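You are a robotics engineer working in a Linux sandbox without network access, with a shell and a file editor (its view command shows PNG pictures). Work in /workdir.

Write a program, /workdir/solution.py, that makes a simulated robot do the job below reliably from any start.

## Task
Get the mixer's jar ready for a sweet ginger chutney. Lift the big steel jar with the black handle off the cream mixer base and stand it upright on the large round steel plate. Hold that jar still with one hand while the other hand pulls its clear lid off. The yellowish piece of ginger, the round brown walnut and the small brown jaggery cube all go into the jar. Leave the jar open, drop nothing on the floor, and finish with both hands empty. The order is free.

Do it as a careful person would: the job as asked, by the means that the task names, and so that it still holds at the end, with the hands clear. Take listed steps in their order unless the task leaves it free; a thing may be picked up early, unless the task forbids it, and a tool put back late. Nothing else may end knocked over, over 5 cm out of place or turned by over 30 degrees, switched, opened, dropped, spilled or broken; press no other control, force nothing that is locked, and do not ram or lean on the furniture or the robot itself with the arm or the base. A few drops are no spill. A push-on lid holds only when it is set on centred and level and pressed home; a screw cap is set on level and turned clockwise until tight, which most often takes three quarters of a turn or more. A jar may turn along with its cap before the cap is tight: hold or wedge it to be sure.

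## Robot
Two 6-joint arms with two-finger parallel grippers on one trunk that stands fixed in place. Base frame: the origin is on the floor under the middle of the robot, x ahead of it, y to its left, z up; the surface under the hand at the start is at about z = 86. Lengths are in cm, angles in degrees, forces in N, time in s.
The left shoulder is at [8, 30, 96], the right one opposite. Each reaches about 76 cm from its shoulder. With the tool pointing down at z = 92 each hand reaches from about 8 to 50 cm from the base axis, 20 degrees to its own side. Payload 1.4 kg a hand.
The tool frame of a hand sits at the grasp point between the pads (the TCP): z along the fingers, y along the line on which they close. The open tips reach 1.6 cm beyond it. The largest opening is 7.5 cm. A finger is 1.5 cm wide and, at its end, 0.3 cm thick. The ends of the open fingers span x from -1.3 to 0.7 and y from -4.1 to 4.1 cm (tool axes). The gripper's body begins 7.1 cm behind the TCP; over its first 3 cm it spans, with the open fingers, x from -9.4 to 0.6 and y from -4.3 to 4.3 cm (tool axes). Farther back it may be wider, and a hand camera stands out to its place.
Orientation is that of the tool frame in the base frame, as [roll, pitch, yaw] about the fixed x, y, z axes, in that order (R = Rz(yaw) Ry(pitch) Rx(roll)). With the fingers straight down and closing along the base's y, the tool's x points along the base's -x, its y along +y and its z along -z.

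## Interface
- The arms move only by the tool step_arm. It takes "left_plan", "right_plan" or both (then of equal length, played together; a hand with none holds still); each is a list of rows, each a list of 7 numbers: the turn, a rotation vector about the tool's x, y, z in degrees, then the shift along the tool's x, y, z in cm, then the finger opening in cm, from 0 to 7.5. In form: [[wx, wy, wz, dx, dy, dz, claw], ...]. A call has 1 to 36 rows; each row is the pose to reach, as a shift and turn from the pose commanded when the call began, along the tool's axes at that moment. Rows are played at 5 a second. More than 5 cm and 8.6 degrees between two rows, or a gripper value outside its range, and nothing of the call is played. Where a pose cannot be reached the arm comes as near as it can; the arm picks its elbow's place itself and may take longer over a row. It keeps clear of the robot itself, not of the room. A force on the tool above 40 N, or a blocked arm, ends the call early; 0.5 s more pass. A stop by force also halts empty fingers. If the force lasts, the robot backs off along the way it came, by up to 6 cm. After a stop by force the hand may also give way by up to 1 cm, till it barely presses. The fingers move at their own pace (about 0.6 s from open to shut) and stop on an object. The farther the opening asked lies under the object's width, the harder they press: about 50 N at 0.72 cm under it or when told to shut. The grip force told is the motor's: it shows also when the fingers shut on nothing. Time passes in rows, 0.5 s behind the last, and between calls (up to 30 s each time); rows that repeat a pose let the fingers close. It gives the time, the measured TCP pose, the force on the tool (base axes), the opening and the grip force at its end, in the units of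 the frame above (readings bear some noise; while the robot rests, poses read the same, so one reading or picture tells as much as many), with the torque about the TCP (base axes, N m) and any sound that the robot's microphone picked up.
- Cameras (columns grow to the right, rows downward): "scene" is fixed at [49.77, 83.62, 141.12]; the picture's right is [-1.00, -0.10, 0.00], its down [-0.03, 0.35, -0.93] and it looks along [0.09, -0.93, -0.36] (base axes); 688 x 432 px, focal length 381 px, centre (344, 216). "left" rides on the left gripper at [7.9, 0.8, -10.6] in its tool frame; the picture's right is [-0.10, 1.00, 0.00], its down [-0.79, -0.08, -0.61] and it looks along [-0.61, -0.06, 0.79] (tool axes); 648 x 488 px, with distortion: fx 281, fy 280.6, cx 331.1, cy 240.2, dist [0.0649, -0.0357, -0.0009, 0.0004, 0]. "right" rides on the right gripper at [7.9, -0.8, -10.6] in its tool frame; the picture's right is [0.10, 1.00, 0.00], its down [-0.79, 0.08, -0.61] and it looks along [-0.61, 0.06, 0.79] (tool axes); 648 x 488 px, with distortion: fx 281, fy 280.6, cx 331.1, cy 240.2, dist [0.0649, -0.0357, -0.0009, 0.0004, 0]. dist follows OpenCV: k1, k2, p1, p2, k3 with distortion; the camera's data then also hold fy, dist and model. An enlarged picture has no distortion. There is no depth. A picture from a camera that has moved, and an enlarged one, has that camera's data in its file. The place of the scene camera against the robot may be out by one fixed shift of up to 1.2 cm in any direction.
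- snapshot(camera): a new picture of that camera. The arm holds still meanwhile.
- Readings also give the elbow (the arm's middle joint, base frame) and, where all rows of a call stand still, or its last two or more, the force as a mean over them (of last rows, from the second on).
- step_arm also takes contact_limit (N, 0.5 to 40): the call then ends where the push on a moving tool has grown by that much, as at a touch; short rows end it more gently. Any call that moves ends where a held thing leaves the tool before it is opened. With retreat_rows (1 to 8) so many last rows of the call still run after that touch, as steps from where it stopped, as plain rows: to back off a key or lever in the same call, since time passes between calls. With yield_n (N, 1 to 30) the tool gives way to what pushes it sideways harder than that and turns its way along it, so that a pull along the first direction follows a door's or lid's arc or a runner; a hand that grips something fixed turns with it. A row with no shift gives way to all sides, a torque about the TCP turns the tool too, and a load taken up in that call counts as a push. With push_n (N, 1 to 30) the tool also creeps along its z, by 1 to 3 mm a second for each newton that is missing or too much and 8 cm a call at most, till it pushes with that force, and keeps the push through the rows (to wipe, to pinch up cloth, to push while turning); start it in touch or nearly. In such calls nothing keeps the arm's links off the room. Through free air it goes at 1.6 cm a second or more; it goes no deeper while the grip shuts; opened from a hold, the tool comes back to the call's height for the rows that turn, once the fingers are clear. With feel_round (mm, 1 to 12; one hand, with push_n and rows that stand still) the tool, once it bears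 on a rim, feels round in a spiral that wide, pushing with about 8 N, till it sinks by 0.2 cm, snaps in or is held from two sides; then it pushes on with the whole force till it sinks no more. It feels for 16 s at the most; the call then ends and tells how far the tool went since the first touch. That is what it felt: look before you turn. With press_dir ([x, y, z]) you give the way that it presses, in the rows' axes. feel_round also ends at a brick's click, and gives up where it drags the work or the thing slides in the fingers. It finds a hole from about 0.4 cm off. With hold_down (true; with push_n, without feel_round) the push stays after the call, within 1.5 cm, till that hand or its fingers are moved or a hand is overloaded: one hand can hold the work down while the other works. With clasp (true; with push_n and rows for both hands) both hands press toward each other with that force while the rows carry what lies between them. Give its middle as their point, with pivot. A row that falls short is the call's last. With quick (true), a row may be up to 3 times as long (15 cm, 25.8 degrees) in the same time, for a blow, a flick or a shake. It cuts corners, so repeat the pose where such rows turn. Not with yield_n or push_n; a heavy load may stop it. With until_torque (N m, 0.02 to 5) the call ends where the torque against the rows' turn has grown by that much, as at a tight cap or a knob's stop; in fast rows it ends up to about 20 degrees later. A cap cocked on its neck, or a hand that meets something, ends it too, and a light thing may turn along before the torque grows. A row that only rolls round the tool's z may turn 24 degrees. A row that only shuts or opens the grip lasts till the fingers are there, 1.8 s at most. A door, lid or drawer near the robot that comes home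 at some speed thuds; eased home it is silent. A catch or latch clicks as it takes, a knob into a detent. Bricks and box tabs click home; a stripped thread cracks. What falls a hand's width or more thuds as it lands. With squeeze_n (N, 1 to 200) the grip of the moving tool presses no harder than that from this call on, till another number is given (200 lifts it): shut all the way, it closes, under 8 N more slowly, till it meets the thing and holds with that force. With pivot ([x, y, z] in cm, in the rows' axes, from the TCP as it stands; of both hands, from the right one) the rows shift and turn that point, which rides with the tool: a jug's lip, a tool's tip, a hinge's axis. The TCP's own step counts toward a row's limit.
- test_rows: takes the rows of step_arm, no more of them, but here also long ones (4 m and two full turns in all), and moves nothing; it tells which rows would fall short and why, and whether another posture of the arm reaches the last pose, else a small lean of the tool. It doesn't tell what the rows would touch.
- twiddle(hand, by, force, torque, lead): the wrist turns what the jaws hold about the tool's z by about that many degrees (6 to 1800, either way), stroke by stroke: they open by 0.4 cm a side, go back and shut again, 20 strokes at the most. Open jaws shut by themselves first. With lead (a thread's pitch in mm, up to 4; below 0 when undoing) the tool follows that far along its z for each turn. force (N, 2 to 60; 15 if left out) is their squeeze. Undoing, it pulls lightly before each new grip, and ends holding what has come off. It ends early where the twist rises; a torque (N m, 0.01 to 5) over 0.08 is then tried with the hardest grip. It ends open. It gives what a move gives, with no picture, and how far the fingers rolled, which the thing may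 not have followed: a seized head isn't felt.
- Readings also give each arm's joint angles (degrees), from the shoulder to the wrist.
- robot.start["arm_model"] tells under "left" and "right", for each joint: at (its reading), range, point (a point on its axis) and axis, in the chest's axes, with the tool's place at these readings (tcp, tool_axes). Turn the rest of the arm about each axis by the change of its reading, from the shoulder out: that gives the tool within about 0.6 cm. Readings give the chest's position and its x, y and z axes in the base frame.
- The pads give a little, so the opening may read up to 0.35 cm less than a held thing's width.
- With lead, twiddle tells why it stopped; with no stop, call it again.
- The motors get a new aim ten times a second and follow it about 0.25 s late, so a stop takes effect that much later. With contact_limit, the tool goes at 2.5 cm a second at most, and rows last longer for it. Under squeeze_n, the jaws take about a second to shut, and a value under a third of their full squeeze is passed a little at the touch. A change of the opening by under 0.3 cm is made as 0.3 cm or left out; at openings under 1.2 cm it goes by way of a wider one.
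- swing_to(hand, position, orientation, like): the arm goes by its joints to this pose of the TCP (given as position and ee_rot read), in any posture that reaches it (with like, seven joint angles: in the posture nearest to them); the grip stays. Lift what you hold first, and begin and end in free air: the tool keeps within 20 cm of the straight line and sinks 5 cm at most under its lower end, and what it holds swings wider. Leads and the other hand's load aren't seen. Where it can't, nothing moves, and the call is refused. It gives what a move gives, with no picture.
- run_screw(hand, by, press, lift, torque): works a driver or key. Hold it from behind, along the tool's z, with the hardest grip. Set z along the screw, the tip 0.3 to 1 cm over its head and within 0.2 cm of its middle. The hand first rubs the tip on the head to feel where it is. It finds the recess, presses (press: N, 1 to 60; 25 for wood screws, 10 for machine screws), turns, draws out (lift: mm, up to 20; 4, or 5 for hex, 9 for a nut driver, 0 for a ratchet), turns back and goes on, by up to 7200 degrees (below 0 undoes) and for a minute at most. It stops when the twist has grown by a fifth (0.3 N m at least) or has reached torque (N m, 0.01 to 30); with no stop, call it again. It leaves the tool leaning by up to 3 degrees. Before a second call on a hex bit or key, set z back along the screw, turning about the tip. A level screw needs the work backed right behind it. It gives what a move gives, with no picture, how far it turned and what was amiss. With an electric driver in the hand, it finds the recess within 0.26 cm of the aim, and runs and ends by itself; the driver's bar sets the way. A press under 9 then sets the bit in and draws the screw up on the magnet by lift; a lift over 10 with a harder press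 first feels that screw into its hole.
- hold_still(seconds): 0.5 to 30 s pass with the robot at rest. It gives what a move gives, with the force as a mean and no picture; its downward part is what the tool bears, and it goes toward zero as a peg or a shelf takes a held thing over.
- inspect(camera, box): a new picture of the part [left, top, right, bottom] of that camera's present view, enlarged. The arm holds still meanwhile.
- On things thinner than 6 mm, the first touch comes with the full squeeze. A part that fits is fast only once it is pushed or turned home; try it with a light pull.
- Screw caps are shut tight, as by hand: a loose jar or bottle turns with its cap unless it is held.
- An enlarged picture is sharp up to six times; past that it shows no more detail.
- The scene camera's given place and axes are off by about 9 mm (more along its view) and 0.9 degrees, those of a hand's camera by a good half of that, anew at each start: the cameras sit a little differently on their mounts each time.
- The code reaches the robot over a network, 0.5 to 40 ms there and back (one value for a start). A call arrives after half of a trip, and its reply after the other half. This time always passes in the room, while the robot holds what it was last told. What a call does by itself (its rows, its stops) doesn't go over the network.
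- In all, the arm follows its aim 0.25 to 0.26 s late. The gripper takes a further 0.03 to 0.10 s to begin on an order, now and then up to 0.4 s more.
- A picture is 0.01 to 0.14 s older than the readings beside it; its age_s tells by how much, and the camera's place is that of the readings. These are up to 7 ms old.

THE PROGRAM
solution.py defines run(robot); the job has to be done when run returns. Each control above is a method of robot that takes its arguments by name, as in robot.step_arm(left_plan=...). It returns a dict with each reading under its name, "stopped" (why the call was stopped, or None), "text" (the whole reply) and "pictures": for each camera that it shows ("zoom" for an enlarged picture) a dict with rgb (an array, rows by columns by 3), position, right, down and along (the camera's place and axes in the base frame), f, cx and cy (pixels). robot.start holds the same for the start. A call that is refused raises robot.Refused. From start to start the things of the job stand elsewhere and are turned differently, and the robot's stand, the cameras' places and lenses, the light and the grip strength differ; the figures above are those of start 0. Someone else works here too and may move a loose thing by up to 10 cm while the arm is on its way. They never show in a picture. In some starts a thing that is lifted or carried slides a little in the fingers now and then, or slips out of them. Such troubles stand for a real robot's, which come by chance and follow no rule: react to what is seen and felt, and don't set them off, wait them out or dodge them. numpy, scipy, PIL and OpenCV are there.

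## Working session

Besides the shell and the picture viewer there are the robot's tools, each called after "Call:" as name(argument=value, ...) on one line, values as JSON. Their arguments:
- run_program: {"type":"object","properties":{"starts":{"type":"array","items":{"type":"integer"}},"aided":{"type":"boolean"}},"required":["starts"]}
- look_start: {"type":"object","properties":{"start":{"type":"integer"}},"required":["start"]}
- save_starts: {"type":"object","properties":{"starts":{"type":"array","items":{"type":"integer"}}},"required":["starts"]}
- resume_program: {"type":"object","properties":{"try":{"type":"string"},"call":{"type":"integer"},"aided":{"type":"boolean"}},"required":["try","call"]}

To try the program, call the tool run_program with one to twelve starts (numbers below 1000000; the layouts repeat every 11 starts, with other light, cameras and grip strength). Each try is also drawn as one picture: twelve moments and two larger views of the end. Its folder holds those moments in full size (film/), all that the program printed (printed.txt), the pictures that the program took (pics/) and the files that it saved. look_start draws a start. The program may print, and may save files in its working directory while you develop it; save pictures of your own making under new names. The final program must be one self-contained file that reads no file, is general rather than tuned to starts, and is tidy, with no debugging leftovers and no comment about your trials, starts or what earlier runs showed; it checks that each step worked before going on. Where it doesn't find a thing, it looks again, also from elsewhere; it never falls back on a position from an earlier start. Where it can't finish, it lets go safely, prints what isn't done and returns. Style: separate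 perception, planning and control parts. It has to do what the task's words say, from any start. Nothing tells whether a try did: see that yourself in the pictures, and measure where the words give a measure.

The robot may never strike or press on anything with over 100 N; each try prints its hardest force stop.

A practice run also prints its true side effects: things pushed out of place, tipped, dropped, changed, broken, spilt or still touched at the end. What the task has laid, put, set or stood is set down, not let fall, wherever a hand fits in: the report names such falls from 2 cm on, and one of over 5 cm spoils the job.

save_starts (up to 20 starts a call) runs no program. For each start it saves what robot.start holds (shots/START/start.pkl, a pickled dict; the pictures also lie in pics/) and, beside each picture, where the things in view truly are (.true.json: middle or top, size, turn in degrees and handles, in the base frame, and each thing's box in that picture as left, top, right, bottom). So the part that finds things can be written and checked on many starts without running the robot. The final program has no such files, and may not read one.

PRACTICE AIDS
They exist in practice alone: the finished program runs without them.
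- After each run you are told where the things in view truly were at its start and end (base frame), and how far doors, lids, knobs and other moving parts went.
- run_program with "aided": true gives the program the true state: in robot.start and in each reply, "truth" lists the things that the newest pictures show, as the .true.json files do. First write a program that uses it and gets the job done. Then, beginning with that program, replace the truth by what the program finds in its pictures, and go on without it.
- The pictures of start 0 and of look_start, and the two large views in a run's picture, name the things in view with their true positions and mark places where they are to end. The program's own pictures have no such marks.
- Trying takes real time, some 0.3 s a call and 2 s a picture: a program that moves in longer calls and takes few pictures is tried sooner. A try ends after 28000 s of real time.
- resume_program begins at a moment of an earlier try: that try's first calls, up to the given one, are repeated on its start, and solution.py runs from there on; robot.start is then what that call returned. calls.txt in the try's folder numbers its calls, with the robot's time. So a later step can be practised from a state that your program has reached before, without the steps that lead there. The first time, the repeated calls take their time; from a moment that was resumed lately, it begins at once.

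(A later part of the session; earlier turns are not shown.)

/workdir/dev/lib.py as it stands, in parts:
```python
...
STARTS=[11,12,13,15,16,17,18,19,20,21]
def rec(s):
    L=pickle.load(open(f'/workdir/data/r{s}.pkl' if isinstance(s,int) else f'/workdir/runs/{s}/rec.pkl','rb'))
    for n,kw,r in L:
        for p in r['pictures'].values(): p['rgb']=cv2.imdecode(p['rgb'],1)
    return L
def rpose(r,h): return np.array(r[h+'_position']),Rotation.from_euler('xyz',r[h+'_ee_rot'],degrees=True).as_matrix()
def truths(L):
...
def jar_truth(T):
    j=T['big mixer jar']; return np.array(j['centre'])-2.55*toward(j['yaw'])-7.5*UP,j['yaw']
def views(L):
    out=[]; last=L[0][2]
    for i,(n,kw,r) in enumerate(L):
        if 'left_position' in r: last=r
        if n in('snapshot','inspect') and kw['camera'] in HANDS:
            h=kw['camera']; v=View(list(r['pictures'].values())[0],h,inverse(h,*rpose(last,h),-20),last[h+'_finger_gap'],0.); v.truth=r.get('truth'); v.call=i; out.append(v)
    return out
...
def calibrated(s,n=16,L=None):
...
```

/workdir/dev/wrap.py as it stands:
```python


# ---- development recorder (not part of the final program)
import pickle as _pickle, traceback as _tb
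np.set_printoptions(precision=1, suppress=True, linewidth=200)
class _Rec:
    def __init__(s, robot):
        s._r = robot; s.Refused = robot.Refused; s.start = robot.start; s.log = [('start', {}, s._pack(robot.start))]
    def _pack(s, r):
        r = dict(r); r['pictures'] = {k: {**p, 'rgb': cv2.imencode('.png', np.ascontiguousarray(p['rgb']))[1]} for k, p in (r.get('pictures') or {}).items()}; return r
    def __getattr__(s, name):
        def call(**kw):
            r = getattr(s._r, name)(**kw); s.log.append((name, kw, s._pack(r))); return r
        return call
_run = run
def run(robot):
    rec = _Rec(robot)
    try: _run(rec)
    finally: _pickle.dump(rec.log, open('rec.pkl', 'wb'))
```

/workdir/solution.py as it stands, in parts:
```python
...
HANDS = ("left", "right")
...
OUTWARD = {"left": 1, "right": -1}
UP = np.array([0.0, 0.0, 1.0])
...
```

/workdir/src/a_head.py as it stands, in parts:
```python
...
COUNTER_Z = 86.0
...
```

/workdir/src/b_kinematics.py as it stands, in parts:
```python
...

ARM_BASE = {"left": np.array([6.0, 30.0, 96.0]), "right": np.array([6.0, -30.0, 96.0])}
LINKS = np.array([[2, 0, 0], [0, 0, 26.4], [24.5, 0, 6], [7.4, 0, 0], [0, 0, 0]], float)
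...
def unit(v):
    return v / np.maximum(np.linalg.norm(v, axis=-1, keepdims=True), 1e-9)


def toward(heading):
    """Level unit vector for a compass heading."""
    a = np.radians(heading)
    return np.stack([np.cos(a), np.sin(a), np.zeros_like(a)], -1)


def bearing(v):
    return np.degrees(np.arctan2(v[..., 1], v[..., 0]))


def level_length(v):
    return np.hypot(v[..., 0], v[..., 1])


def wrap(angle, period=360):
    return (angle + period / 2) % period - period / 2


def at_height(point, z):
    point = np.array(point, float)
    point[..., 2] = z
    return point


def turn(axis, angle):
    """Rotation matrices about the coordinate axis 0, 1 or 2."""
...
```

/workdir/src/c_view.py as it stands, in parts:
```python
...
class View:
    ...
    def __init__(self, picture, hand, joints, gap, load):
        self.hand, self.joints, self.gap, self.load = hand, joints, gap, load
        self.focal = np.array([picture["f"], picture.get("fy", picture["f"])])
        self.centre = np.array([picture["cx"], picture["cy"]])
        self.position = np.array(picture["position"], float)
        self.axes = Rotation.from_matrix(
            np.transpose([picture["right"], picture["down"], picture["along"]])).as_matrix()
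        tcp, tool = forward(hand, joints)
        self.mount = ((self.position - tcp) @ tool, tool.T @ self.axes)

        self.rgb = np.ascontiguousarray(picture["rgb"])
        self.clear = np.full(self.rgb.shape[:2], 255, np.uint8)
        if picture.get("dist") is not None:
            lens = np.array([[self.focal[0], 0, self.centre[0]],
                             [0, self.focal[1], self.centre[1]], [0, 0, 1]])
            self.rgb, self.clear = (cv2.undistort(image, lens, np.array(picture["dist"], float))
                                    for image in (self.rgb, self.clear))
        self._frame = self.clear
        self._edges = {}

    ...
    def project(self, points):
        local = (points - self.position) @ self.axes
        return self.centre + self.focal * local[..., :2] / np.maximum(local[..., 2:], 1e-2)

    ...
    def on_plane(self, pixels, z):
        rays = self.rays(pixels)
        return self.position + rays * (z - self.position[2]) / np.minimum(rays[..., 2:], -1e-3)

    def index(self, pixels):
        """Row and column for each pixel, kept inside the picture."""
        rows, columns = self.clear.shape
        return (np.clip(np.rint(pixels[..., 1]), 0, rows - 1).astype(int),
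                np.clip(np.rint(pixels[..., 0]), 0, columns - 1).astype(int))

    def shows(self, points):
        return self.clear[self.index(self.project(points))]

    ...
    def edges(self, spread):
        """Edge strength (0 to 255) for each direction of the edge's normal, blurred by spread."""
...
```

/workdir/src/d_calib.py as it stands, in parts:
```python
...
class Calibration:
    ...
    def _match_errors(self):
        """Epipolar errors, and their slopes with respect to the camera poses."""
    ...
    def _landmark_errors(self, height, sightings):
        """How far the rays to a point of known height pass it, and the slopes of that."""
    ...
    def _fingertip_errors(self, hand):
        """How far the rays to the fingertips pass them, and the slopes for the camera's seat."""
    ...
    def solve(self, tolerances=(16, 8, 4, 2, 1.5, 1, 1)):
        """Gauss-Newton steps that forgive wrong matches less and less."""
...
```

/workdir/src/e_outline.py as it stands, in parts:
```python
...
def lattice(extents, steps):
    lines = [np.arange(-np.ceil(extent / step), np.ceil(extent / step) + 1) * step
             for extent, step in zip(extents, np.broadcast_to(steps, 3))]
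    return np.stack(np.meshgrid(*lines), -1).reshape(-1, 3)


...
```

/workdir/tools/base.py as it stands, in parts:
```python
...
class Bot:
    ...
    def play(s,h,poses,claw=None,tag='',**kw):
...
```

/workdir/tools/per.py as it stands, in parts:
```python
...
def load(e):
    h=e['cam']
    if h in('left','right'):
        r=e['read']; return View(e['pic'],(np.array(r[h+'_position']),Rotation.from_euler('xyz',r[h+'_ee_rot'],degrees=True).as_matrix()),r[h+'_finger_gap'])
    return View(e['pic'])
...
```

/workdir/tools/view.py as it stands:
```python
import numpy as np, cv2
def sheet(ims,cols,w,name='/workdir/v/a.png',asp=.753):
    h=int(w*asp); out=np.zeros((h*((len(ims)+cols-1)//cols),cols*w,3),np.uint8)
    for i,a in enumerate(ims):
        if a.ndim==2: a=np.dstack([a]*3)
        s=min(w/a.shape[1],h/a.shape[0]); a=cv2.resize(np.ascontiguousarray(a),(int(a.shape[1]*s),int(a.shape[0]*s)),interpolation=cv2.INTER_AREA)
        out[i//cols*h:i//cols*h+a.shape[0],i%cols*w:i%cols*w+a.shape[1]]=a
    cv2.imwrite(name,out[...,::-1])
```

```bash
cd /workdir && cat > dev/t8.py <<'E'
from lib import *
np.set_printoptions(precision=2)
if not os.path.exists('../data/C.pkl'):
    Cs=[]
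    for s in STARTS:
        T,V,C,_,_=calibrated(s,22)
        for v in V: v.rgb=v.clear=v._frame=v._edges=None
        Cs.append((C,T))
    pickle.dump(Cs,open('../data/C.pkl','wb'))
Cs=pickle.load(open('../data/C.pkl','rb'))
if __name__=='__main__':
  for dz in (-1.6,-.8,0,.8):
    o=[];A=[];P=[]
    for C,T in Cs:
        LM=C.landmarks; C.landmarks=[(z+dz,S) for z,S in LM]; C.solve((4,2,1,1,1,1)); e,_=C._match_errors()
        o.append([np.log1p(e**2).sum(),sum(4*np.log1p(C._landmark_errors(*m)[0]**2/4).sum() for m in C.landmarks),sum((C._fingertip_errors(h)[0]**2).sum() for h in C.fingertips),((C.play/C.PLAY_SPREAD)**2).sum(),(((C.arms-C.ARM_PRIOR)/C.ARM_SPREAD)**2).sum()]); C.landmarks=LM; A+=list(C.arms.copy()); P.append(C.play.copy())
    print(dz,np.sum(o,0),np.mean(A,0))
    if dz==0: print(np.c_[np.mean(P,0),np.std(P,0)])
E
cd dev && python t8.py
```

```text
-1.6 [8317.87   85.45  103.35  236.49  248.62] [-0.44  0.07  1.01 -0.13 -0.01  0.88  0.    0.04  0.05  0.42  0.59  0.5  -0.03  0.06  0.08  0.01 -0.01 -0.05]
-0.8 [8280.24   70.76   95.58  180.16  210.17] [-0.43  0.18  0.1   0.52 -0.01  0.85  0.    0.03  0.03  0.45  0.51  0.51 -0.03  0.06  0.02  0.03 -0.07 -0.06]
0 [8315.45   78.94  110.55  242.86  235.06] [-0.41  0.31 -0.84  1.17 -0.01  0.82  0.    0.02  0.01  0.47  0.44  0.51 -0.03  0.06 -0.05  0.04 -0.14 -0.06]
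[[-0.01  0.03 -0.03 -0.12 -0.03 -0.04  0.03  0.04  0.04  0.08  0.12  0.08]
 [-0.02 -0.05 -0.02  0.   -0.28 -0.07  0.02  0.05  0.04  0.16  0.13  0.13]
 [ 0.02 -0.01  0.    0.04 -0.18 -0.16  0.03  0.03  0.03  0.12  0.12  0.13]
 [-0.   -0.01 -0.01 -0.12 -0.03 -0.04  0.03  0.02  0.02  0.04  0.11  0.09]
 [ 0.06  0.02  0.   -0.13  0.02 -0.07  0.04  0.05  0.03  0.11  0.09  0.07]
 [-0.01  0.02  0.01  0.02  0.19  0.16  0.03  0.03  0.02  0.11  0.17  0.15]
 [-0.05 -0.02 -0.01  0.1   0.17  0.21  0.03  0.06  0.05  0.1   0.16  0.15]
 [-0.04  0.04  0.03  0.01  0.16  0.14  0.04  0.05  0.04  0.09  0.08  0.09]
 [ 0.03  0.03 -0.01 -0.09  0.1  -0.03  0.02  0.02  0.02  0.04  0.06  0.04]
 [ 0.01  0.01 -0.   -0.01  0.2   0.11  0.02  0.02  0.02  0.09  0.12  0.11]
 [-0.   -0.03 -0.01  0.09  0.19  0.09  0.03  0.04  0.03  0.08  0.11  0.13]
 [ 0.01 -0.03 -0.01 -0.05  0.01  0.01  0.02  0.02  0.02  0.08  0.05  0.1 ]
 [-0.04 -0.03 -0.03 -0.05  0.02  0.1   0.02  0.04  0.02  0.09  0.07  0.06]
 [-0.02  0.02 -0.   -0.02 -0.16 -0.05  0.02  0.03  0.03  0.05  0.11  0.1 ]
 [ 0.01  0.02  0.   -0.   -0.07 -0.13  0.03  0.04  0.03  0.08  0.12  0.09]
 [ 0.04  0.    0.02  0.04 -0.05 -0.08  0.04  0.04  0.03  0.05  0.05  0.06]
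 [ 0.01 -0.03 -0.02  0.04 -0.03 -0.03  0.04  0.05  0.03  0.09  0.17  0.05]
 [ 0.01 -0.    0.01  0.04 -0.03  0.    0.03  0.04  0.02  0.1   0.15  0.06]
 [ 0.03 -0.02 -0.    0.07  0.1  -0.07  0.09  0.07  0.04  0.18  0.16  0.13]
 [-0.02  0.03  0.02  0.07 -0.04 -0.01  0.08  0.08  0.06  0.14  0.1   0.08]
 [-0.03 -0.    0.02  0.07 -0.11  0.08  0.03  0.04  0.03  0.08  0.05  0.06]
 [-0.02  0.01  0.01  0.04 -0.14 -0.09  0.03  0.02  0.01  0.05  0.08  0.07]]
0.8 [8425.42  111.18  151.75  418.34  325.52] [-0.39  0.45 -1.76  1.8  -0.    0.78  0.    0.01 -0.01  0.49  0.37  0.52 -0.03  0.07 -0.12  0.06 -0.2  -0.06]
```

```bash
cd /workdir && cat > dev/t9.py <<'E'
from t8 import *
import copy
def cost(a,b,dz,cx=0,cy=0):
    def w(r):
        s=r[...,:2]/r[...,2:]+[cx,cy]; s=s*(1+a+b*(s**2).sum(-1,keepdims=True)); return unit(np.concatenate([s,np.ones_like(s[...,:1])],-1))
    o=[];A=[]
    for C0,T in Cs:
        C=copy.copy(C0); C.matches=[(i,j,w(x),w(y)) for i,j,x,y in C0.matches]; C.landmarks=[(z+dz,[(v,w(r)) for v,r in S]) for z,S in C0.landmarks]; C.fingertips={h:(m,w(r)) for h,(m,r) in C0.fingertips.items()}
        C.solve((3,1,1,1)); e,_=C._match_errors()
        o.append([np.log1p(e**2).sum(),sum(4*np.log1p(C._landmark_errors(*m)[0]**2/4).sum() for m in C.landmarks),sum((C._fingertip_errors(h)[0]**2).sum() for h in C.fingertips),((C.play/C.PLAY_SPREAD)**2).sum(),(((C.arms-C.ARM_PRIOR)/C.ARM_SPREAD)**2).sum()])
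    print(a,b,dz,cx,cy,np.sum(o,0),np.sum(o).round(),np.sum(o,1).round())
for a in(-.01,-.005,0,.005,.01): cost(a,0,-.8)
for b in(-.01,.01): cost(0,b,-.8)
cost(.005,0,0); cost(0,0,-.8,0,.004);cost(0,0,-.8,0,-.004)
E
cd dev && python t9.py
```

```text
-0.01 0 -0.8 0 0 [8312.33   75.07   98.9   250.16  218.63] 8955.0 [ 887.  945.  752.  876.  952.  867.  980.  815.  786. 1095.]
-0.005 0 -0.8 0 0 [8265.97   70.75   97.05  200.81  211.81] 8846.0 [ 880.  929.  745.  861.  943.  848.  969.  806.  781. 1085.]
0 0 -0.8 0 0 [8278.85   71.09   95.84  180.32  210.4 ] 8837.0 [ 880.  923.  748.  854.  942.  846.  969.  805.  785. 1085.]
0.005 0 -0.8 0 0 [8350.79   76.17   95.36  178.07  212.51] 8913.0 [ 888.  926.  759.  855.  949.  854.  980.  812.  796. 1096.]
0.01 0 -0.8 0 0 [8476.28   86.11   95.3   194.32  219.86] 9072.0 [ 902.  938.  776.  865.  964.  869. 1001.  826.  813. 1116.]
0 -0.01 -0.8 0 0 [8708.22   98.5    92.96  272.52  206.08] 9378.0 [ 927.  981.  817.  884. 1004.  897. 1017.  845.  840. 1166.]
0 0.01 -0.8 0 0 [8603.12   82.32   99.83  192.85  216.42] 9195.0 [ 914.  961.  756.  904.  981.  880. 1016.  844.  817. 1120.]
0.005 0 0 0 0 [8392.43   86.54  109.73  250.93  237.54] 9077.0 [ 904.  944.  791.  860.  955.  859. 1005.  831.  812. 1115.]
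0 0 -0.8 0 0.004 [8284.32   72.76   85.4   190.44  211.95] 8845.0 [ 881.  926.  748.  853.  938.  846.  968.  808.  789. 1088.]
0 0 -0.8 0 -0.004 [8317.47   73.73  107.09  183.94  215.62] 8898.0 [ 885.  926.  756.  862.  953.  853.  978.  809.  785. 1090.]
```

```bash
cd /workdir && python - <<'E'
s=open('src/b_kinematics.py').read()
s=s.replace('''ARM_BASE = {"left": np.array([6.0, 30.0, 96.0]), "right": np.array([6.0, -30.0, 96.0])}''','''READING_OFFSET = 0.8 * UP  # over the counter, the arms stand this much higher than they read
ARM_BASE = {hand: np.array([6.0, 30.0 * OUTWARD[hand], 96.0]) + READING_OFFSET for hand in HANDS}''')
open('src/b_kinematics.py','w').write(s)
s=open('src/c_view.py').read().replace('np.array(picture["position"], float)','np.array(picture["position"], float) + READING_OFFSET'); open('src/c_view.py','w').write(s)
s=open('dev/lib.py').read().replace("np.array(r[h+'_position']),","np.array(r[h+'_position'])+READING_OFFSET,")
s+='''
def cached(s):
    f=f'/workdir/data/c{s}.pkl'
    if not os.path.exists(f):
        T,V,C,(p,m),(p2,m2)=calibrated(s,22); c,yaw=jar_truth(T); pl=at_height(T['steel plate']['centre'],86)
        a=bearing((p+p2)/2-[6,0,0])-bearing((c+pl)/2-[6,0,0]); g=lambda X:at_height((p+p2)/2+turn(2,a)@(X-(c+pl)/2),X[2])
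        T={k:{**t,'centre':g(np.array(t['centre'])),'yaw':t.get('yaw',0)+a} for k,t in T.items()}
        for v in V: v._edges={}
        pickle.dump((T,V,p,p2),open(f,'wb'))
    return pickle.load(open(f,'rb'))
'''
open('dev/lib.py','w').write(s)
E
cat > dev/t10.py <<'E'
from lib import *
ims=[]
for s in STARTS:
    T,V,p,p2=cached(s)
    if s in(11,17,19,21):
        xs,ys=np.meshgrid(np.arange(110,-10,-.5),np.arange(110,-80,-.5),indexing='ij'); P=np.dstack([xs,ys,xs*0+86]); st=[]
        for v in V[:16]:
            i=v.index(v.project(P)); st.append(np.where(v.clear[i][...,None],v.rgb[i],np.nan))
        st=np.array(st); k=np.nan_to_num(st.sum(-1),nan=999).argmin(0)
        ims.append(np.nan_to_num(255*(np.nanmedian(st,0)/255)**.7).astype(np.uint8)); ims.append(np.nan_to_num(255*(np.take_along_axis(st,k[None,...,None],0)[0]/255)**.7).astype(np.uint8))
sheet(ims,2,760,asp=.632)
E
cd dev && python -W ignore t10.py
```

```text
(no output)
```

View /workdir/v/a.png

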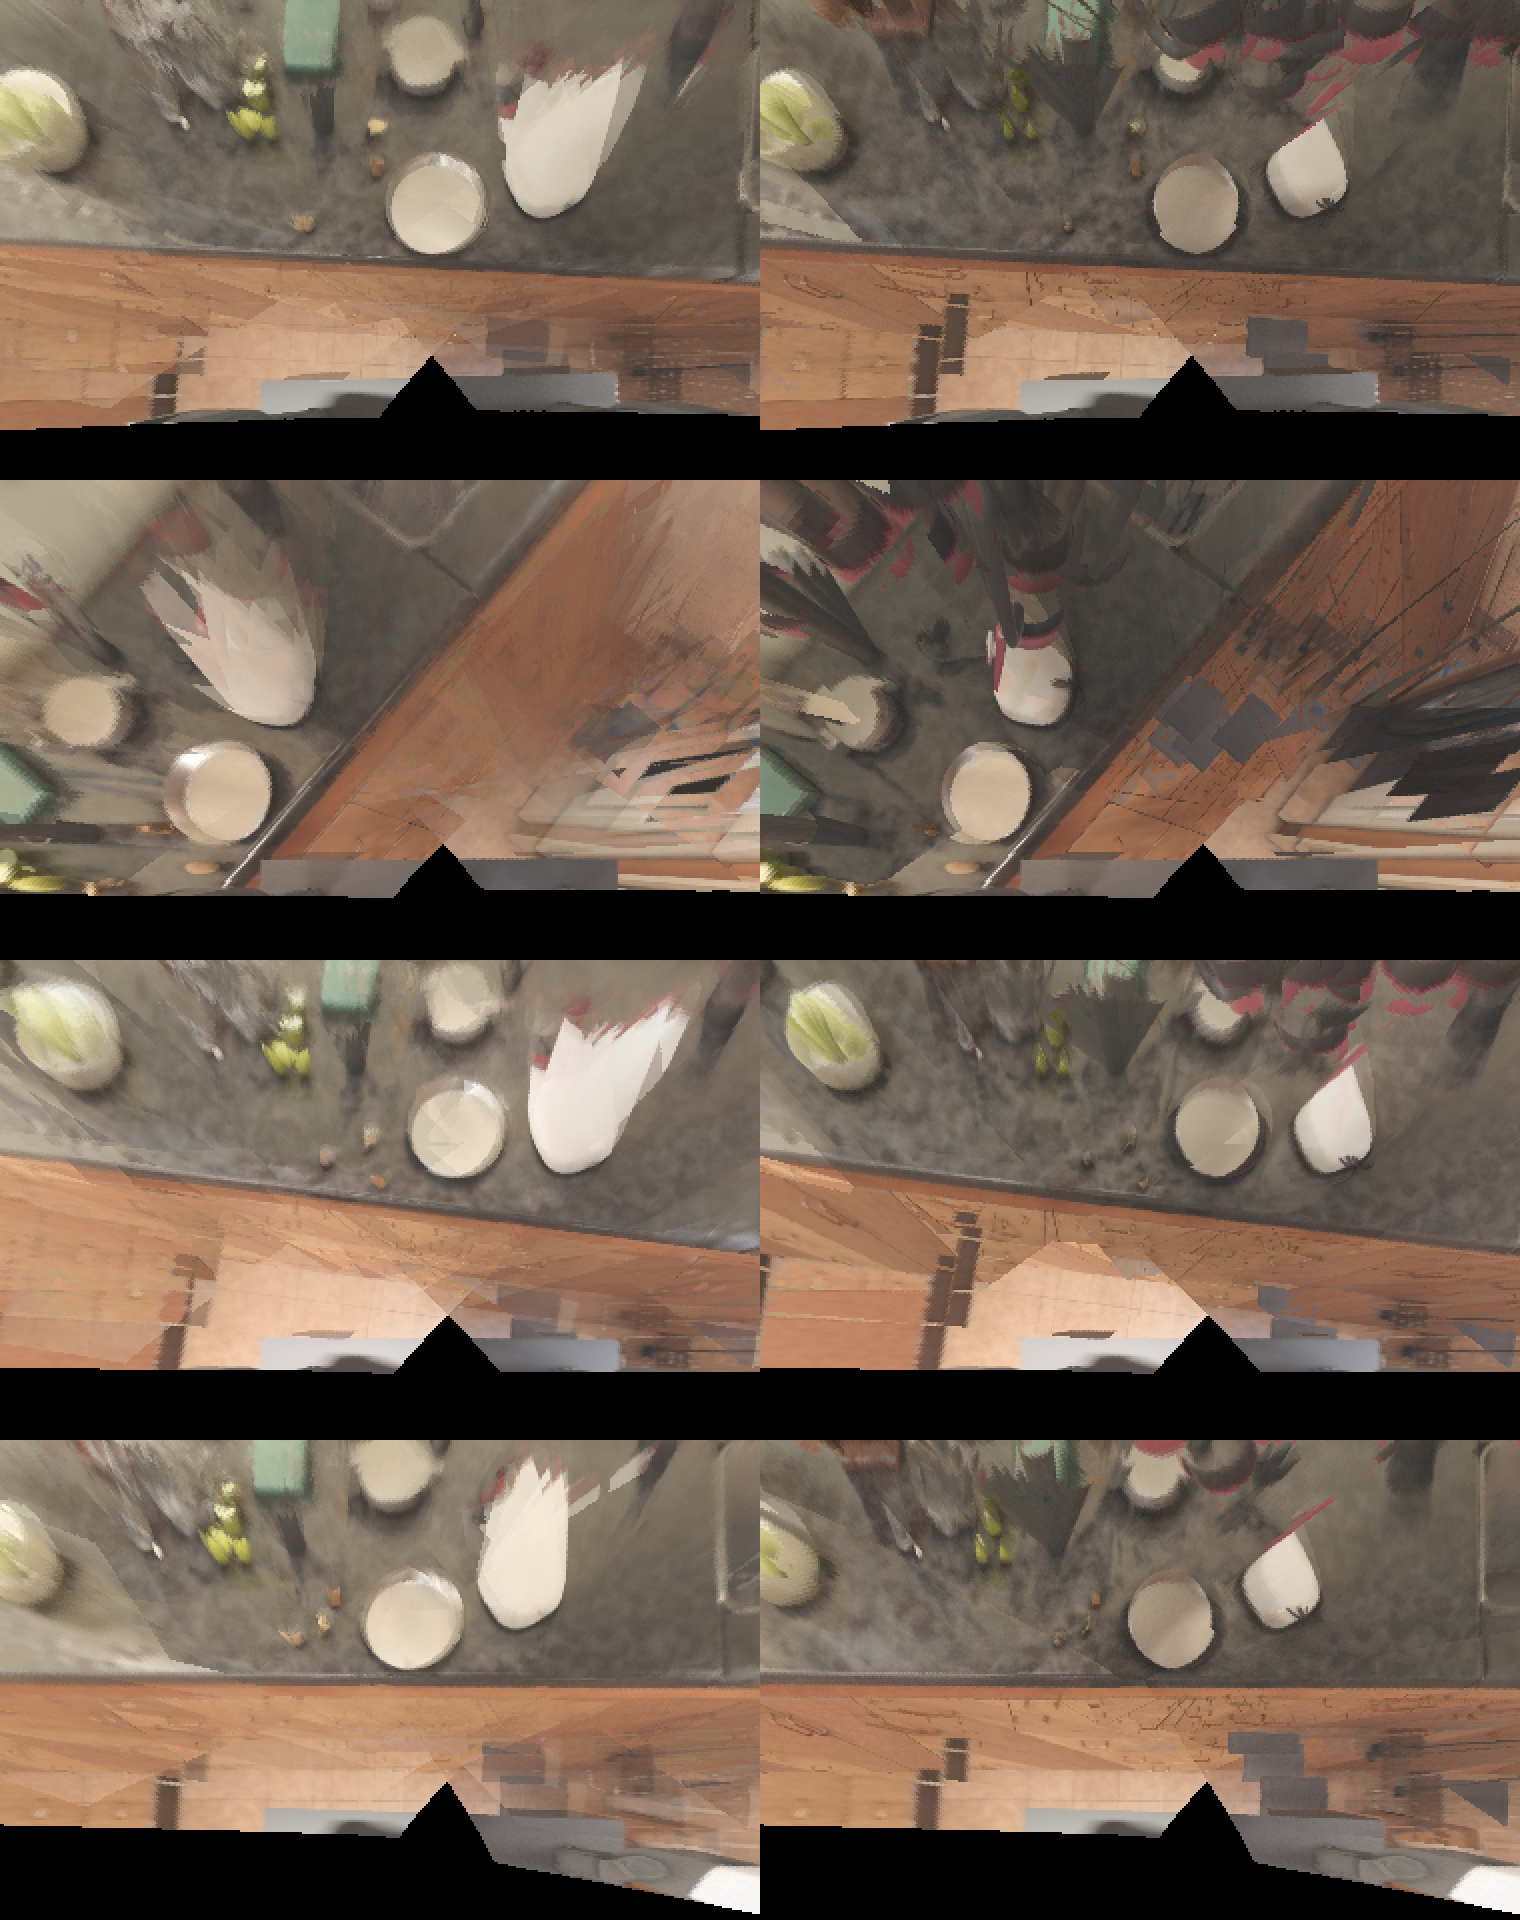

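```bash
cd /workdir && cat > dev/t11.py <<'E'
from lib import *
ims=[]
for s in STARTS:
    T,V,p,p2=cached(s)
    for nm,k in(('walnut',17),('jaggery cube',18),('ginger',19)):
        X=T[nm]['centre']; W=[v for v in V if v.shows(X+lattice((3,3,0),3)).all()]; W.sort(key=lambda v:np.linalg.norm(v.position-X))
        for v in (W[0],W[min(len(W)-1,4)],W[-1]):
            u=v.project(X); r=281*5/((X-v.position)@v.axes[:,2]); a=cv2.getRectSubPix(v.rgb,(int(2*r),int(2*r)),tuple(u))[::-1,::-1]; f=cv2.GaussianBlur(a.astype(np.float32),(0,0),.8)
            ims+=[cv2.resize(a,(100,100)),cv2.resize(np.clip((f[...,0]-f[...,2])/(f[...,0]+f[...,2]+40)*600,0,255).astype(np.uint8),(100,100))]
sheet(ims,18,96,asp=1)
E
cd dev && python -W ignore t11.py
```

```text
(no output)
```

View /workdir/v/a.png

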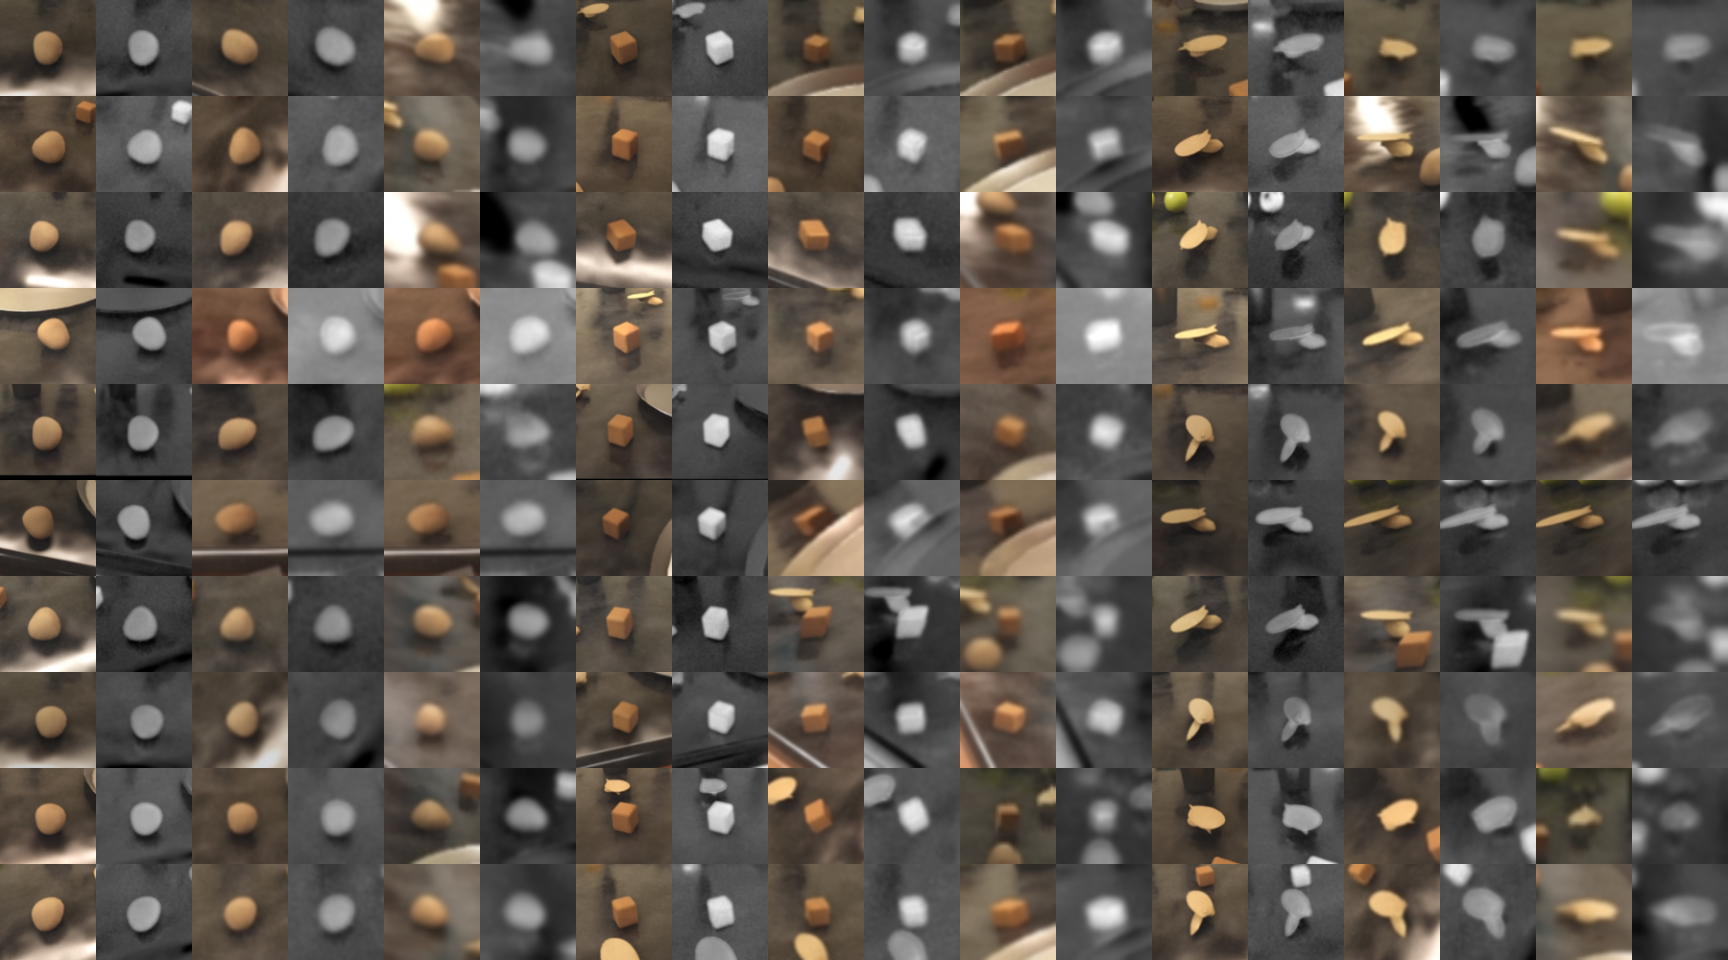

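```bash
cd /workdir && cat > dev/t12.py <<'E'
from lib import *
np.set_printoptions(precision=2)
D={k:[] for k in('walnut','jaggery cube','ginger','lime3.5')}
for s in STARTS:
    T,V,p,p2=cached(s); o=[]
    for i,v in enumerate(V):
        P=at_height(T['jaggery cube']['centre'],86)+lattice((10,10,0),1); P=P[v.shows(P)]
        if len(P)<50: continue
        c=np.median(v.rgb[v.index(v.project(P))],0); g=np.median(v.rgb[430:480,250:400].reshape(-1,3),0)
        if i in(0,14,18): o+=[c.astype(int),g.astype(int)]
        for nm in D:
            X=T[nm]['centre']
            if not v.shows(X+lattice((2,2,0),2)).all(): continue
            u=v.project(X).astype(int); r=int(281*1.6/((X-v.position)@v.axes[:,2])); a=v.rgb[u[1]-r:u[1]+r,u[0]-r:u[0]+r].reshape(-1,3).astype(float)
            if not len(a): continue
            w=a[:,0]-1.3*a[:,2]; k=a[w>=np.percentile(w,75)].mean(0); f=lambda k:np.log([k[0]/k[1],k[1]/k[2],k[1]])
            D[nm].append(np.r_[f(k),f(k/c),f(k/g),f(c),f(c/g)])
    print(s,*o)
for k,d in D.items(): print(k,np.mean(d,0),np.std(d,0),sep='\n   ')
E
cd dev && python -W ignore t12.py
```

```text
11 [82 72 58] [46 40 37] [84 74 60] [56 51 47] [79 69 56] [44 39 36]
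12 [98 83 65] [53 43 38] [99 88 71] [59 53 49] [106  89  69] [54 45 40]
13 [84 75 64] [57 52 48] [92 79 67] [61 54 51] [91 80 67] [62 57 55]
15 [111  97  80] [60 53 48] [120  87  67] [70 50 42] [122 107  89] [65 56 52]
16 [92 79 67] [56 48 44] [99 87 74] [83 74 69] [85 73 61] [49 41 38]
17 [74 65 55] [44 40 38]
18 [83 75 64] [62 58 55] [87 78 67] [54 48 46] [92 82 69] [63 58 55]
19 [87 71 58] [57 50 47] [113  97  79] [70 61 58] [83 70 56] [74 68 63]
20 [84 70 57] [52 40 35] [79 73 63] [48 46 44] [90 76 62] [53 41 36]
21 [99 85 69] [54 46 42] [117 101  81] [82 69 60] [98 85 68] [54 46 41]
walnut
   [0.26 0.38 4.99 0.11 0.19 0.6  0.13 0.3  0.96 0.15 0.19 4.39 0.02 0.11 0.36]
   [0.05 0.03 0.12 0.03 0.03 0.14 0.04 0.02 0.2  0.05 0.04 0.14 0.04 0.03 0.19]
jaggery cube
   [0.37 0.5  4.81 0.22 0.31 0.42 0.24 0.43 0.82 0.15 0.19 4.4  0.02 0.12 0.4 ]
   [0.04 0.03 0.18 0.03 0.04 0.19 0.04 0.04 0.24 0.04 0.04 0.15 0.04 0.03 0.21]
ginger
   [0.21 0.4  5.11 0.06 0.21 0.73 0.08 0.32 1.13 0.15 0.19 4.38 0.02 0.11 0.39]
   [0.04 0.03 0.11 0.03 0.04 0.16 0.04 0.03 0.24 0.04 0.03 0.15 0.04 0.03 0.2 ]
lime3.5
   [ 0.05  0.91  5.18 -0.1   0.72  0.8  -0.08  0.83  1.21  0.15  0.19  4.38  0.01  0.11  0.41]
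   [0.04 0.03 0.13 0.02 0.04 0.14 0.04 0.04 0.22 0.04 0.03 0.14 0.04 0.03 0.2 ]
```

```bash
cd /workdir && cat > src/f_counter.py <<'E'

# ======================================================================================
# Perception: the counter and what lies on it
# ======================================================================================

INGREDIENT_Z = COUNTER_Z + 1.3
# Per ingredient: log(R/G) and log(G/B) against the counter, area in cm2, length over width.
INGREDIENT_LOOKS = {
    "ginger": ([0.06, 0.20, 9.0, 2.0], [0.03, 0.04, 3.0, 0.7]),
    "walnut": ([0.11, 0.18, 8.5, 1.15], [0.03, 0.04, 1.6, 0.15]),
    "jaggery cube": ([0.20, 0.28, 8.0, 1.15], [0.04, 0.05, 1.8, 0.15]),
}


@dataclass
class Counter:
    """The counter's front edge."""
    inward: np.ndarray
    edge: float

    def depth(self, points):
        return points @ self.inward - self.edge

    def strip(self, near, far, step):
        """Points of the counter between two depths that lie about within an arm's reach."""
        points = lattice((110, 110, 0), step) @ turn(2, bearing(self.inward)).T
        points += (self.edge + near) * self.inward + COUNTER_Z * UP
        reach = np.min([level_length(points - base) for base in ARM_BASE.values()], axis=0)
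        return points[(self.depth(points) > near - 0.01) & (self.depth(points) <= far) & (reach < 82)]

    def colour(self, view):
        """The counter's colour in this view, or None if it shows too little of it."""
        points = self.strip(2, 35, 2)
        colours = view.rgb[view.index(view.project(points[view.shows(points)]))].astype(np.float32)
        if len(colours) < 30:
            return None
        return np.median(colours[colours[:, 1] <= 1.6 * np.percentile(colours[:, 1], 25)], axis=0)


def tints(view, reference):
    """Per pixel, against a reference colour: log(R/G), log(G/B) and log(R)."""
    smooth = cv2.GaussianBlur(view.rgb.astype(np.float32), (0, 0), 0.9)
    red, green, blue = cv2.split(np.log((smooth + 3) / (reference + 3)))
    return red - green, green - blue, red


def find_counter(views, things):
    """The straight line in front of the things where grey stone gives way to coloured fronts."""
    points = at_height(lattice((70, 70, 0), 1) + np.mean(things, axis=0), COUNTER_Z - 3)
    warmth = np.ma.masked_all((len(views), len(points)))
    for row, view in zip(warmth, views):
        seen = view.shows(points)
        colours = np.log(view.rgb[view.index(view.project(points[seen]))] + 10.0)
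        row[seen] = colours[:, 0] - colours[:, 2]
    warmth = np.ma.median(warmth, axis=0)
    points, warmth = points[~np.ma.getmaskarray(warmth)], warmth.compressed()
    options = []
    for inward in toward(np.arange(-120, 120, 0.5)):
        last = min(thing @ inward for thing in things) - 6
        bins = np.arange(last - 50, last + 4, 0.5)
        total, count = (np.convolve(np.histogram(points @ inward, bins, weights=weights)[0],
                                    np.ones(6), "valid") for weights in (warmth, None))
        mean = total / np.maximum(count, 1)
        contrast = (mean[:-6] - mean[6:]) * np.sqrt(np.minimum(count[:-6], count[6:]))
        options.append((contrast.max(), Counter(inward, bins[contrast.argmax() + 6])))
    return max(options, key=lambda option: option[0])[1]


def find_clutter(views, counter):
    """Points over the counter behind which no view shows bare stone, or that no view shows."""
    floor = counter.strip(4, 50, 1)
    points = floor + np.arange(1, 12)[:, None, None] * UP
    seen, busy = np.zeros((2,) + points.shape[:2])
    for view in views:
        reference = counter.colour(view)
        if reference is None:
            continue
        redness, yellowness, light = tints(view, reference)
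        marked = (view.edges(1.2).max(-1) > 110) | (light > 0.5) | (np.hypot(redness, yellowness) > 0.2)
        pixels = view.index(view.project(points))
        seen += view.clear[pixels]
        busy += view.clear[pixels] * cv2.dilate(marked.astype(np.uint8), np.ones((4, 4)))[pixels]
    return points[(seen >= 4) & (busy >= 0.9 * seen)], floor[seen[0] - busy[0] < 1]


@dataclass
class Piece:
    """A blob on the counter that may be an ingredient."""
    centre: np.ndarray
    yaw: float  # of its long axis
    looks: np.ndarray
    trust: float  # near and steep views count most

    def misfit(self, name):
        typical, spread = INGREDIENT_LOOKS[name]
        return float((((self.looks - typical) / spread) ** 2).sum())


def find_pieces(view, counter):
    """Small ochre or brown blobs that this view shows whole."""
    reference = counter.colour(view)
    if reference is None:
        return []
    redness, yellowness, light = tints(view, reference)
    mask = (redness + yellowness > 0.16) & (yellowness > 0.08) & (redness > 0) & (light > 0.1)
    mask = cv2.morphologyEx(mask.astype(np.uint8), cv2.MORPH_OPEN, np.ones((3, 3)))
    _, labels, boxes, _ = cv2.connectedComponentsWithStats(mask)
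    pieces = []
    for label in np.flatnonzero(boxes[1:, 4] > 40) + 1:
        rows, columns = np.nonzero(labels == label)
        pixels = np.column_stack([columns, rows])
        rays = view.rays(pixels)
        shares = (rays @ view.axes[:, 2]) ** 3 / view.focal.prod()
        sight = unit(shares @ rays)
        if view.clear[rows, columns].mean() < 0.97 or sight[2] > -0.2:
            continue
        distance = (INGREDIENT_Z - view.position[2]) / sight[2]
        centre = view.position + distance * sight
        area = shares.sum() * distance ** 2
        if not (3 < area < 22 and 0 < counter.depth(centre) < 45):
            continue
        _, width, length = np.sqrt(abs(np.linalg.eigvalsh(np.cov(rays.T, aweights=shares))))
        aside = unit(np.cross(sight, UP))
        ahead = np.cross(UP, aside)
        footprint = np.cov(view.on_plane(pixels, INGREDIENT_Z).T)
        footprint -= np.outer(ahead, ahead) * (0.5 * level_length(sight) / sight[2]) ** 2
        looks = [np.median(redness[rows, columns]), np.median(yellowness[rows, columns]),
                 area, length / width]
        pieces.append(Piece(centre, bearing(np.linalg.eigh(footprint)[1][:, 2]), np.array(looks),
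                            (30 * sight[2] / distance) ** 2))
    return pieces


def merge_pieces(pieces):
    """One piece for each spot where blobs of at least two views agree."""
    merged = []
    pieces = sorted(pieces, key=lambda piece: -piece.trust)
    while pieces:
        close = [level_length(piece.centre - pieces[0].centre) < 2.2 for piece in pieces]
        group = list(itertools.compress(pieces, close))
        pieces = [piece for piece, taken in zip(pieces, close) if not taken]
        if len(group) > 1:
            trust = np.array([piece.trust for piece in group])
            centre, axis, looks = (np.average(column, axis=0, weights=trust) for column in zip(
                *((piece.centre, toward(2 * piece.yaw), piece.looks) for piece in group)))
            merged.append(Piece(centre, bearing(axis) / 2, looks, trust.sum()))
    return merged


def name_pieces(pieces, names, limit=22):
    """The likeliest piece for each name; a name that fits none is left out."""
    options = [[None] + [piece for piece in pieces if piece.misfit(name) < limit] for name in names]

    def cost(choice):
        taken = [id(piece) for piece in choice if piece]
        return np.inf if len(set(taken)) < len(taken) else sum(
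            piece.misfit(name) if piece else limit for name, piece in zip(names, choice))

    best = min(itertools.product(*options), key=cost)
    return {name: piece for name, piece in zip(names, best) if piece}

E
cat > dev/t13.py <<'E'
from lib import *
np.set_printoptions(precision=2)
ims=[]
for s in STARTS:
    T,V,p,p2=cached(s); t=time.time(); C=find_counter(V[:16],[p,p2]); t1=time.time(); cl,un=find_clutter(V,C); t2=time.time()
    A=[q for v in V for q in find_pieces(v,C)]; M=merge_pieces(A); N=name_pieces(M,list(INGREDIENT_LOOKS))
    print(s,'edge %.1f mixer depth %.1f plate %.1f'%(bearing(C.inward)-T['mixer grinder']['yaw'],C.depth(p),C.depth(p2)),'t %.1f %.1f %.1f'%(t1-t,t2-t1,time.time()-t2))
    for k,q in N.items(): print('    ',k[0],(q.centre-T[k]['centre'])[:2],'%.0f'%wrap(q.yaw-T[k]['yaw'],180),q.looks,'%.1f'%q.trust,[round(q.misfit(n)) for n in INGREDIENT_LOOKS])
    for q in M:
        if not any(q is n for n in N.values()): print('     ?',q.centre[:2].round(),'d %.0f'%C.depth(q.centre),q.looks,'%.1f'%q.trust,[round(q.misfit(n)) for n in INGREDIENT_LOOKS])
    im=np.zeros((110,190,3),np.uint8); f=lambda P:(np.clip(100-P[:,0],0,109).astype(int),np.clip(110-P[:,1],0,189).astype(int))
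    im[f(C.strip(0,50,.5))]=60; im[f(un)]=(0,0,200)
    for z in range(87,98): im[f(cl[cl[:,2]==z])]=(255,255-(z-87)*25,0)
    im[f(np.array([T['steel tumbler']['centre']]))]=(0,255,0); ims.append(cv2.resize(im,None,fx=3,fy=3,interpolation=0))
sheet(ims,4,400,asp=.58)
E
cd dev && python -W ignore t13.py
```

```text
11 edge -120.5 mixer depth 21.7 plate 12.0 t 0.3 2.0 0.6
     g [-0.03 -0.61] 22 [0.07 0.2  8.15 2.2 ] 1.0 [0, 51, 62]
     w [0.49 0.1 ] -64 [0.12 0.2  8.32 1.11] 2.4 [6, 1, 6]
     j [0.22 0.07] 54 [0.24 0.24 5.97 1.17] 2.4 [38, 22, 3]
     ? [84. 19.] d 37 [0.11 0.19 5.61 1.28] 0.2 [5, 4, 11]
     ? [68. 93.] d 18 [0.05 0.14 8.03 4.1 ] 0.1 [11, 393, 409]
     ? [89. 19.] d 42 [ 0.12  0.17 10.58  1.28] 0.1 [6, 3, 11]
     ? [87. 21.] d 41 [ 0.12  0.19 15.7   1.43] 0.1 [10, 24, 29]
     ? [78. 91.] d 28 [0.03 0.14 7.11 3.36] 0.0 [7, 225, 242]
12 edge -119.5 mixer depth 21.5 plate 12.0 t 0.3 2.0 0.5
     g [-0.19 -0.14] -23 [0.06 0.18 7.49 2.29] 2.4 [1, 62, 75]
     w [ 0.31 -0.15] -33 [0.12 0.17 6.71 1.36] 4.0 [6, 3, 11]
     j [0.02 0.14] -74 [0.22 0.25 5.64 1.34] 1.7 [31, 20, 4]
     ? [81. 25.] d 34 [0.08 0.16 4.41 1.23] 0.1 [5, 8, 19]
     ? [89. 24.] d 41 [0.11 0.18 8.44 1.54] 0.2 [4, 7, 16]
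13 edge -121.1 mixer depth 21.9 plate 12.0 t 0.3 1.9 0.5
     g [0.49 0.21] -30 [0.08 0.21 7.48 1.86] 1.3 [1, 24, 34]
     w [0.88 0.91] -55 [0.13 0.19 7.82 1.08] 2.2 [7, 1, 7]
     j [0.59 0.4 ] 58 [0.27 0.31 6.55 1.06] 2.9 [59, 41, 4]
     ? [86. 33.] d 43 [0.12 0.18 5.88 1.64] 0.1 [5, 14, 21]
     ? [86. 37.] d 43 [0.13 0.18 6.91 1.51] 0.1 [6, 7, 13]
15 edge -119.3 mixer depth 21.5 plate 24.3 t 0.3 1.9 0.6
     g [-1.15 -1.25] -61 [0.09 0.19 4.41 1.69] 0.8 [3, 20, 28]
     w [ 0.49 -0.42] 77 [0.12 0.17 7.99 1.16] 1.8 [7, 0, 9]
     j [ 0.2  -0.04] -52 [0.23 0.26 5.14 1.33] 2.9 [36, 25, 5]
     ? [79. 86.] d 19 [0.07 0.12 6.   3.73] 0.1 [11, 302, 318]
     ? [92. 11.] d 41 [ 0.12  0.17 12.45  1.16] 0.1 [7, 6, 15]
     ? [86. 99.] d 25 [0.01 0.2  7.2  1.43] 0.0 [4, 15, 29]
16 edge -119.8 mixer depth 21.7 plate 12.0 t 0.3 2.0 0.6
     g [0.1  0.01] -7 [0.06 0.18 6.13 1.5 ] 1.5 [2, 11, 24]
     w [0.49 0.24] -82 [0.1  0.16 7.34 1.14] 1.8 [5, 1, 11]
     j [0.29 0.15] 20 [0.23 0.3  6.53 1.18] 2.0 [39, 26, 1]
     ? [93. 16.] d 43 [ 0.11  0.19 11.73  1.64] 0.1 [4, 15, 23]
17 edge -122.3 mixer depth 21.4 plate 11.5 t 0.2 1.8 0.4
     g [-0.85  1.77] -21 [0.09 0.25 9.64 2.74] 0.9 [4, 116, 121]
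     w [-0.49  1.3 ] -86 [0.15 0.22 9.23 1.09] 1.8 [12, 4, 3]
     j [-0.36  1.41] -68 [0.27 0.27 5.97 1.33] 1.5 [54, 37, 6]
18 edge -120.8 mixer depth 21.8 plate 12.0 t 0.3 1.9 0.5
     g [0.35 0.41] -24 [0.06 0.2  8.22 2.71] 2.6 [1, 111, 123]
     w [0.4  0.28] -17 [0.12 0.19 8.6  1.15] 2.5 [6, 0, 7]
     j [0.38 0.44] 16 [0.25 0.27 6.48 1.22] 2.9 [44, 28, 2]
     ? [63. 33.] d 17 [ 0.12  0.22 10.88  3.23] 0.1 [8, 196, 201]
     ? [89. 24.] d 42 [ 0.12  0.18 14.39  1.37] 0.1 [8, 16, 23]
19 edge -120.1 mixer depth 21.4 plate 17.0 t 0.3 1.7 0.5
     g [-0.12 -0.43] -32 [0.07 0.18 4.84 1.91] 1.4 [2, 33, 43]
     w [ 0.18 -0.19] 63 [0.1  0.15 7.44 1.15] 2.8 [5, 1, 13]
     j [ 0.31 -0.17] 13 [0.22 0.3  6.42 1.21] 3.2 [38, 25, 1]
     ? [82. 13.] d 31 [0.11 0.17 5.91 1.53] 0.1 [5, 9, 17]
     ? [91. 12.] d 40 [ 0.11  0.19 14.04  1.51] 0.1 [6, 18, 25]
20 edge -120.1 mixer depth 21.4 plate 12.0 t 0.3 1.9 0.5
     g [-0.55 -0.54] 36 [0.07 0.19 6.82 1.78] 1.8 [1, 21, 32]
     w [32.54 -1.2 ] 85 [0.12 0.17 9.1  1.18] 0.2 [6, 0, 9]
     j [-0.15  0.03] -72 [0.24 0.26 5.77 1.23] 2.4 [41, 26, 3]
     ? [55. 26.] d 9 [0.12 0.18 7.36 1.22] 4.3 [6, 1, 8]
     ? [75. 96.] d 28 [0.03 0.15 6.45 3.04] 0.0 [6, 168, 184]
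21 edge -119.8 mixer depth 21.9 plate 12.0 t 0.3 1.9 0.5
     g [ 0.86 -0.17] 13 [0.06 0.18 7.14 1.51] 3.4 [1, 9, 22]
     w [0.17 0.02] 63 [0.11 0.17 7.89 1.1 ] 2.7 [5, 0, 10]
     j [ 0.08 -0.12] 77 [0.23 0.26 6.39 1.09] 1.9 [38, 23, 2]
     ? [85. 28.] d 34 [0.1  0.19 6.37 1.47] 0.2 [3, 6, 15]
     ? [92. 27.] d 41 [ 0.12  0.2  13.21  1.26] 0.1 [7, 10, 16]
```

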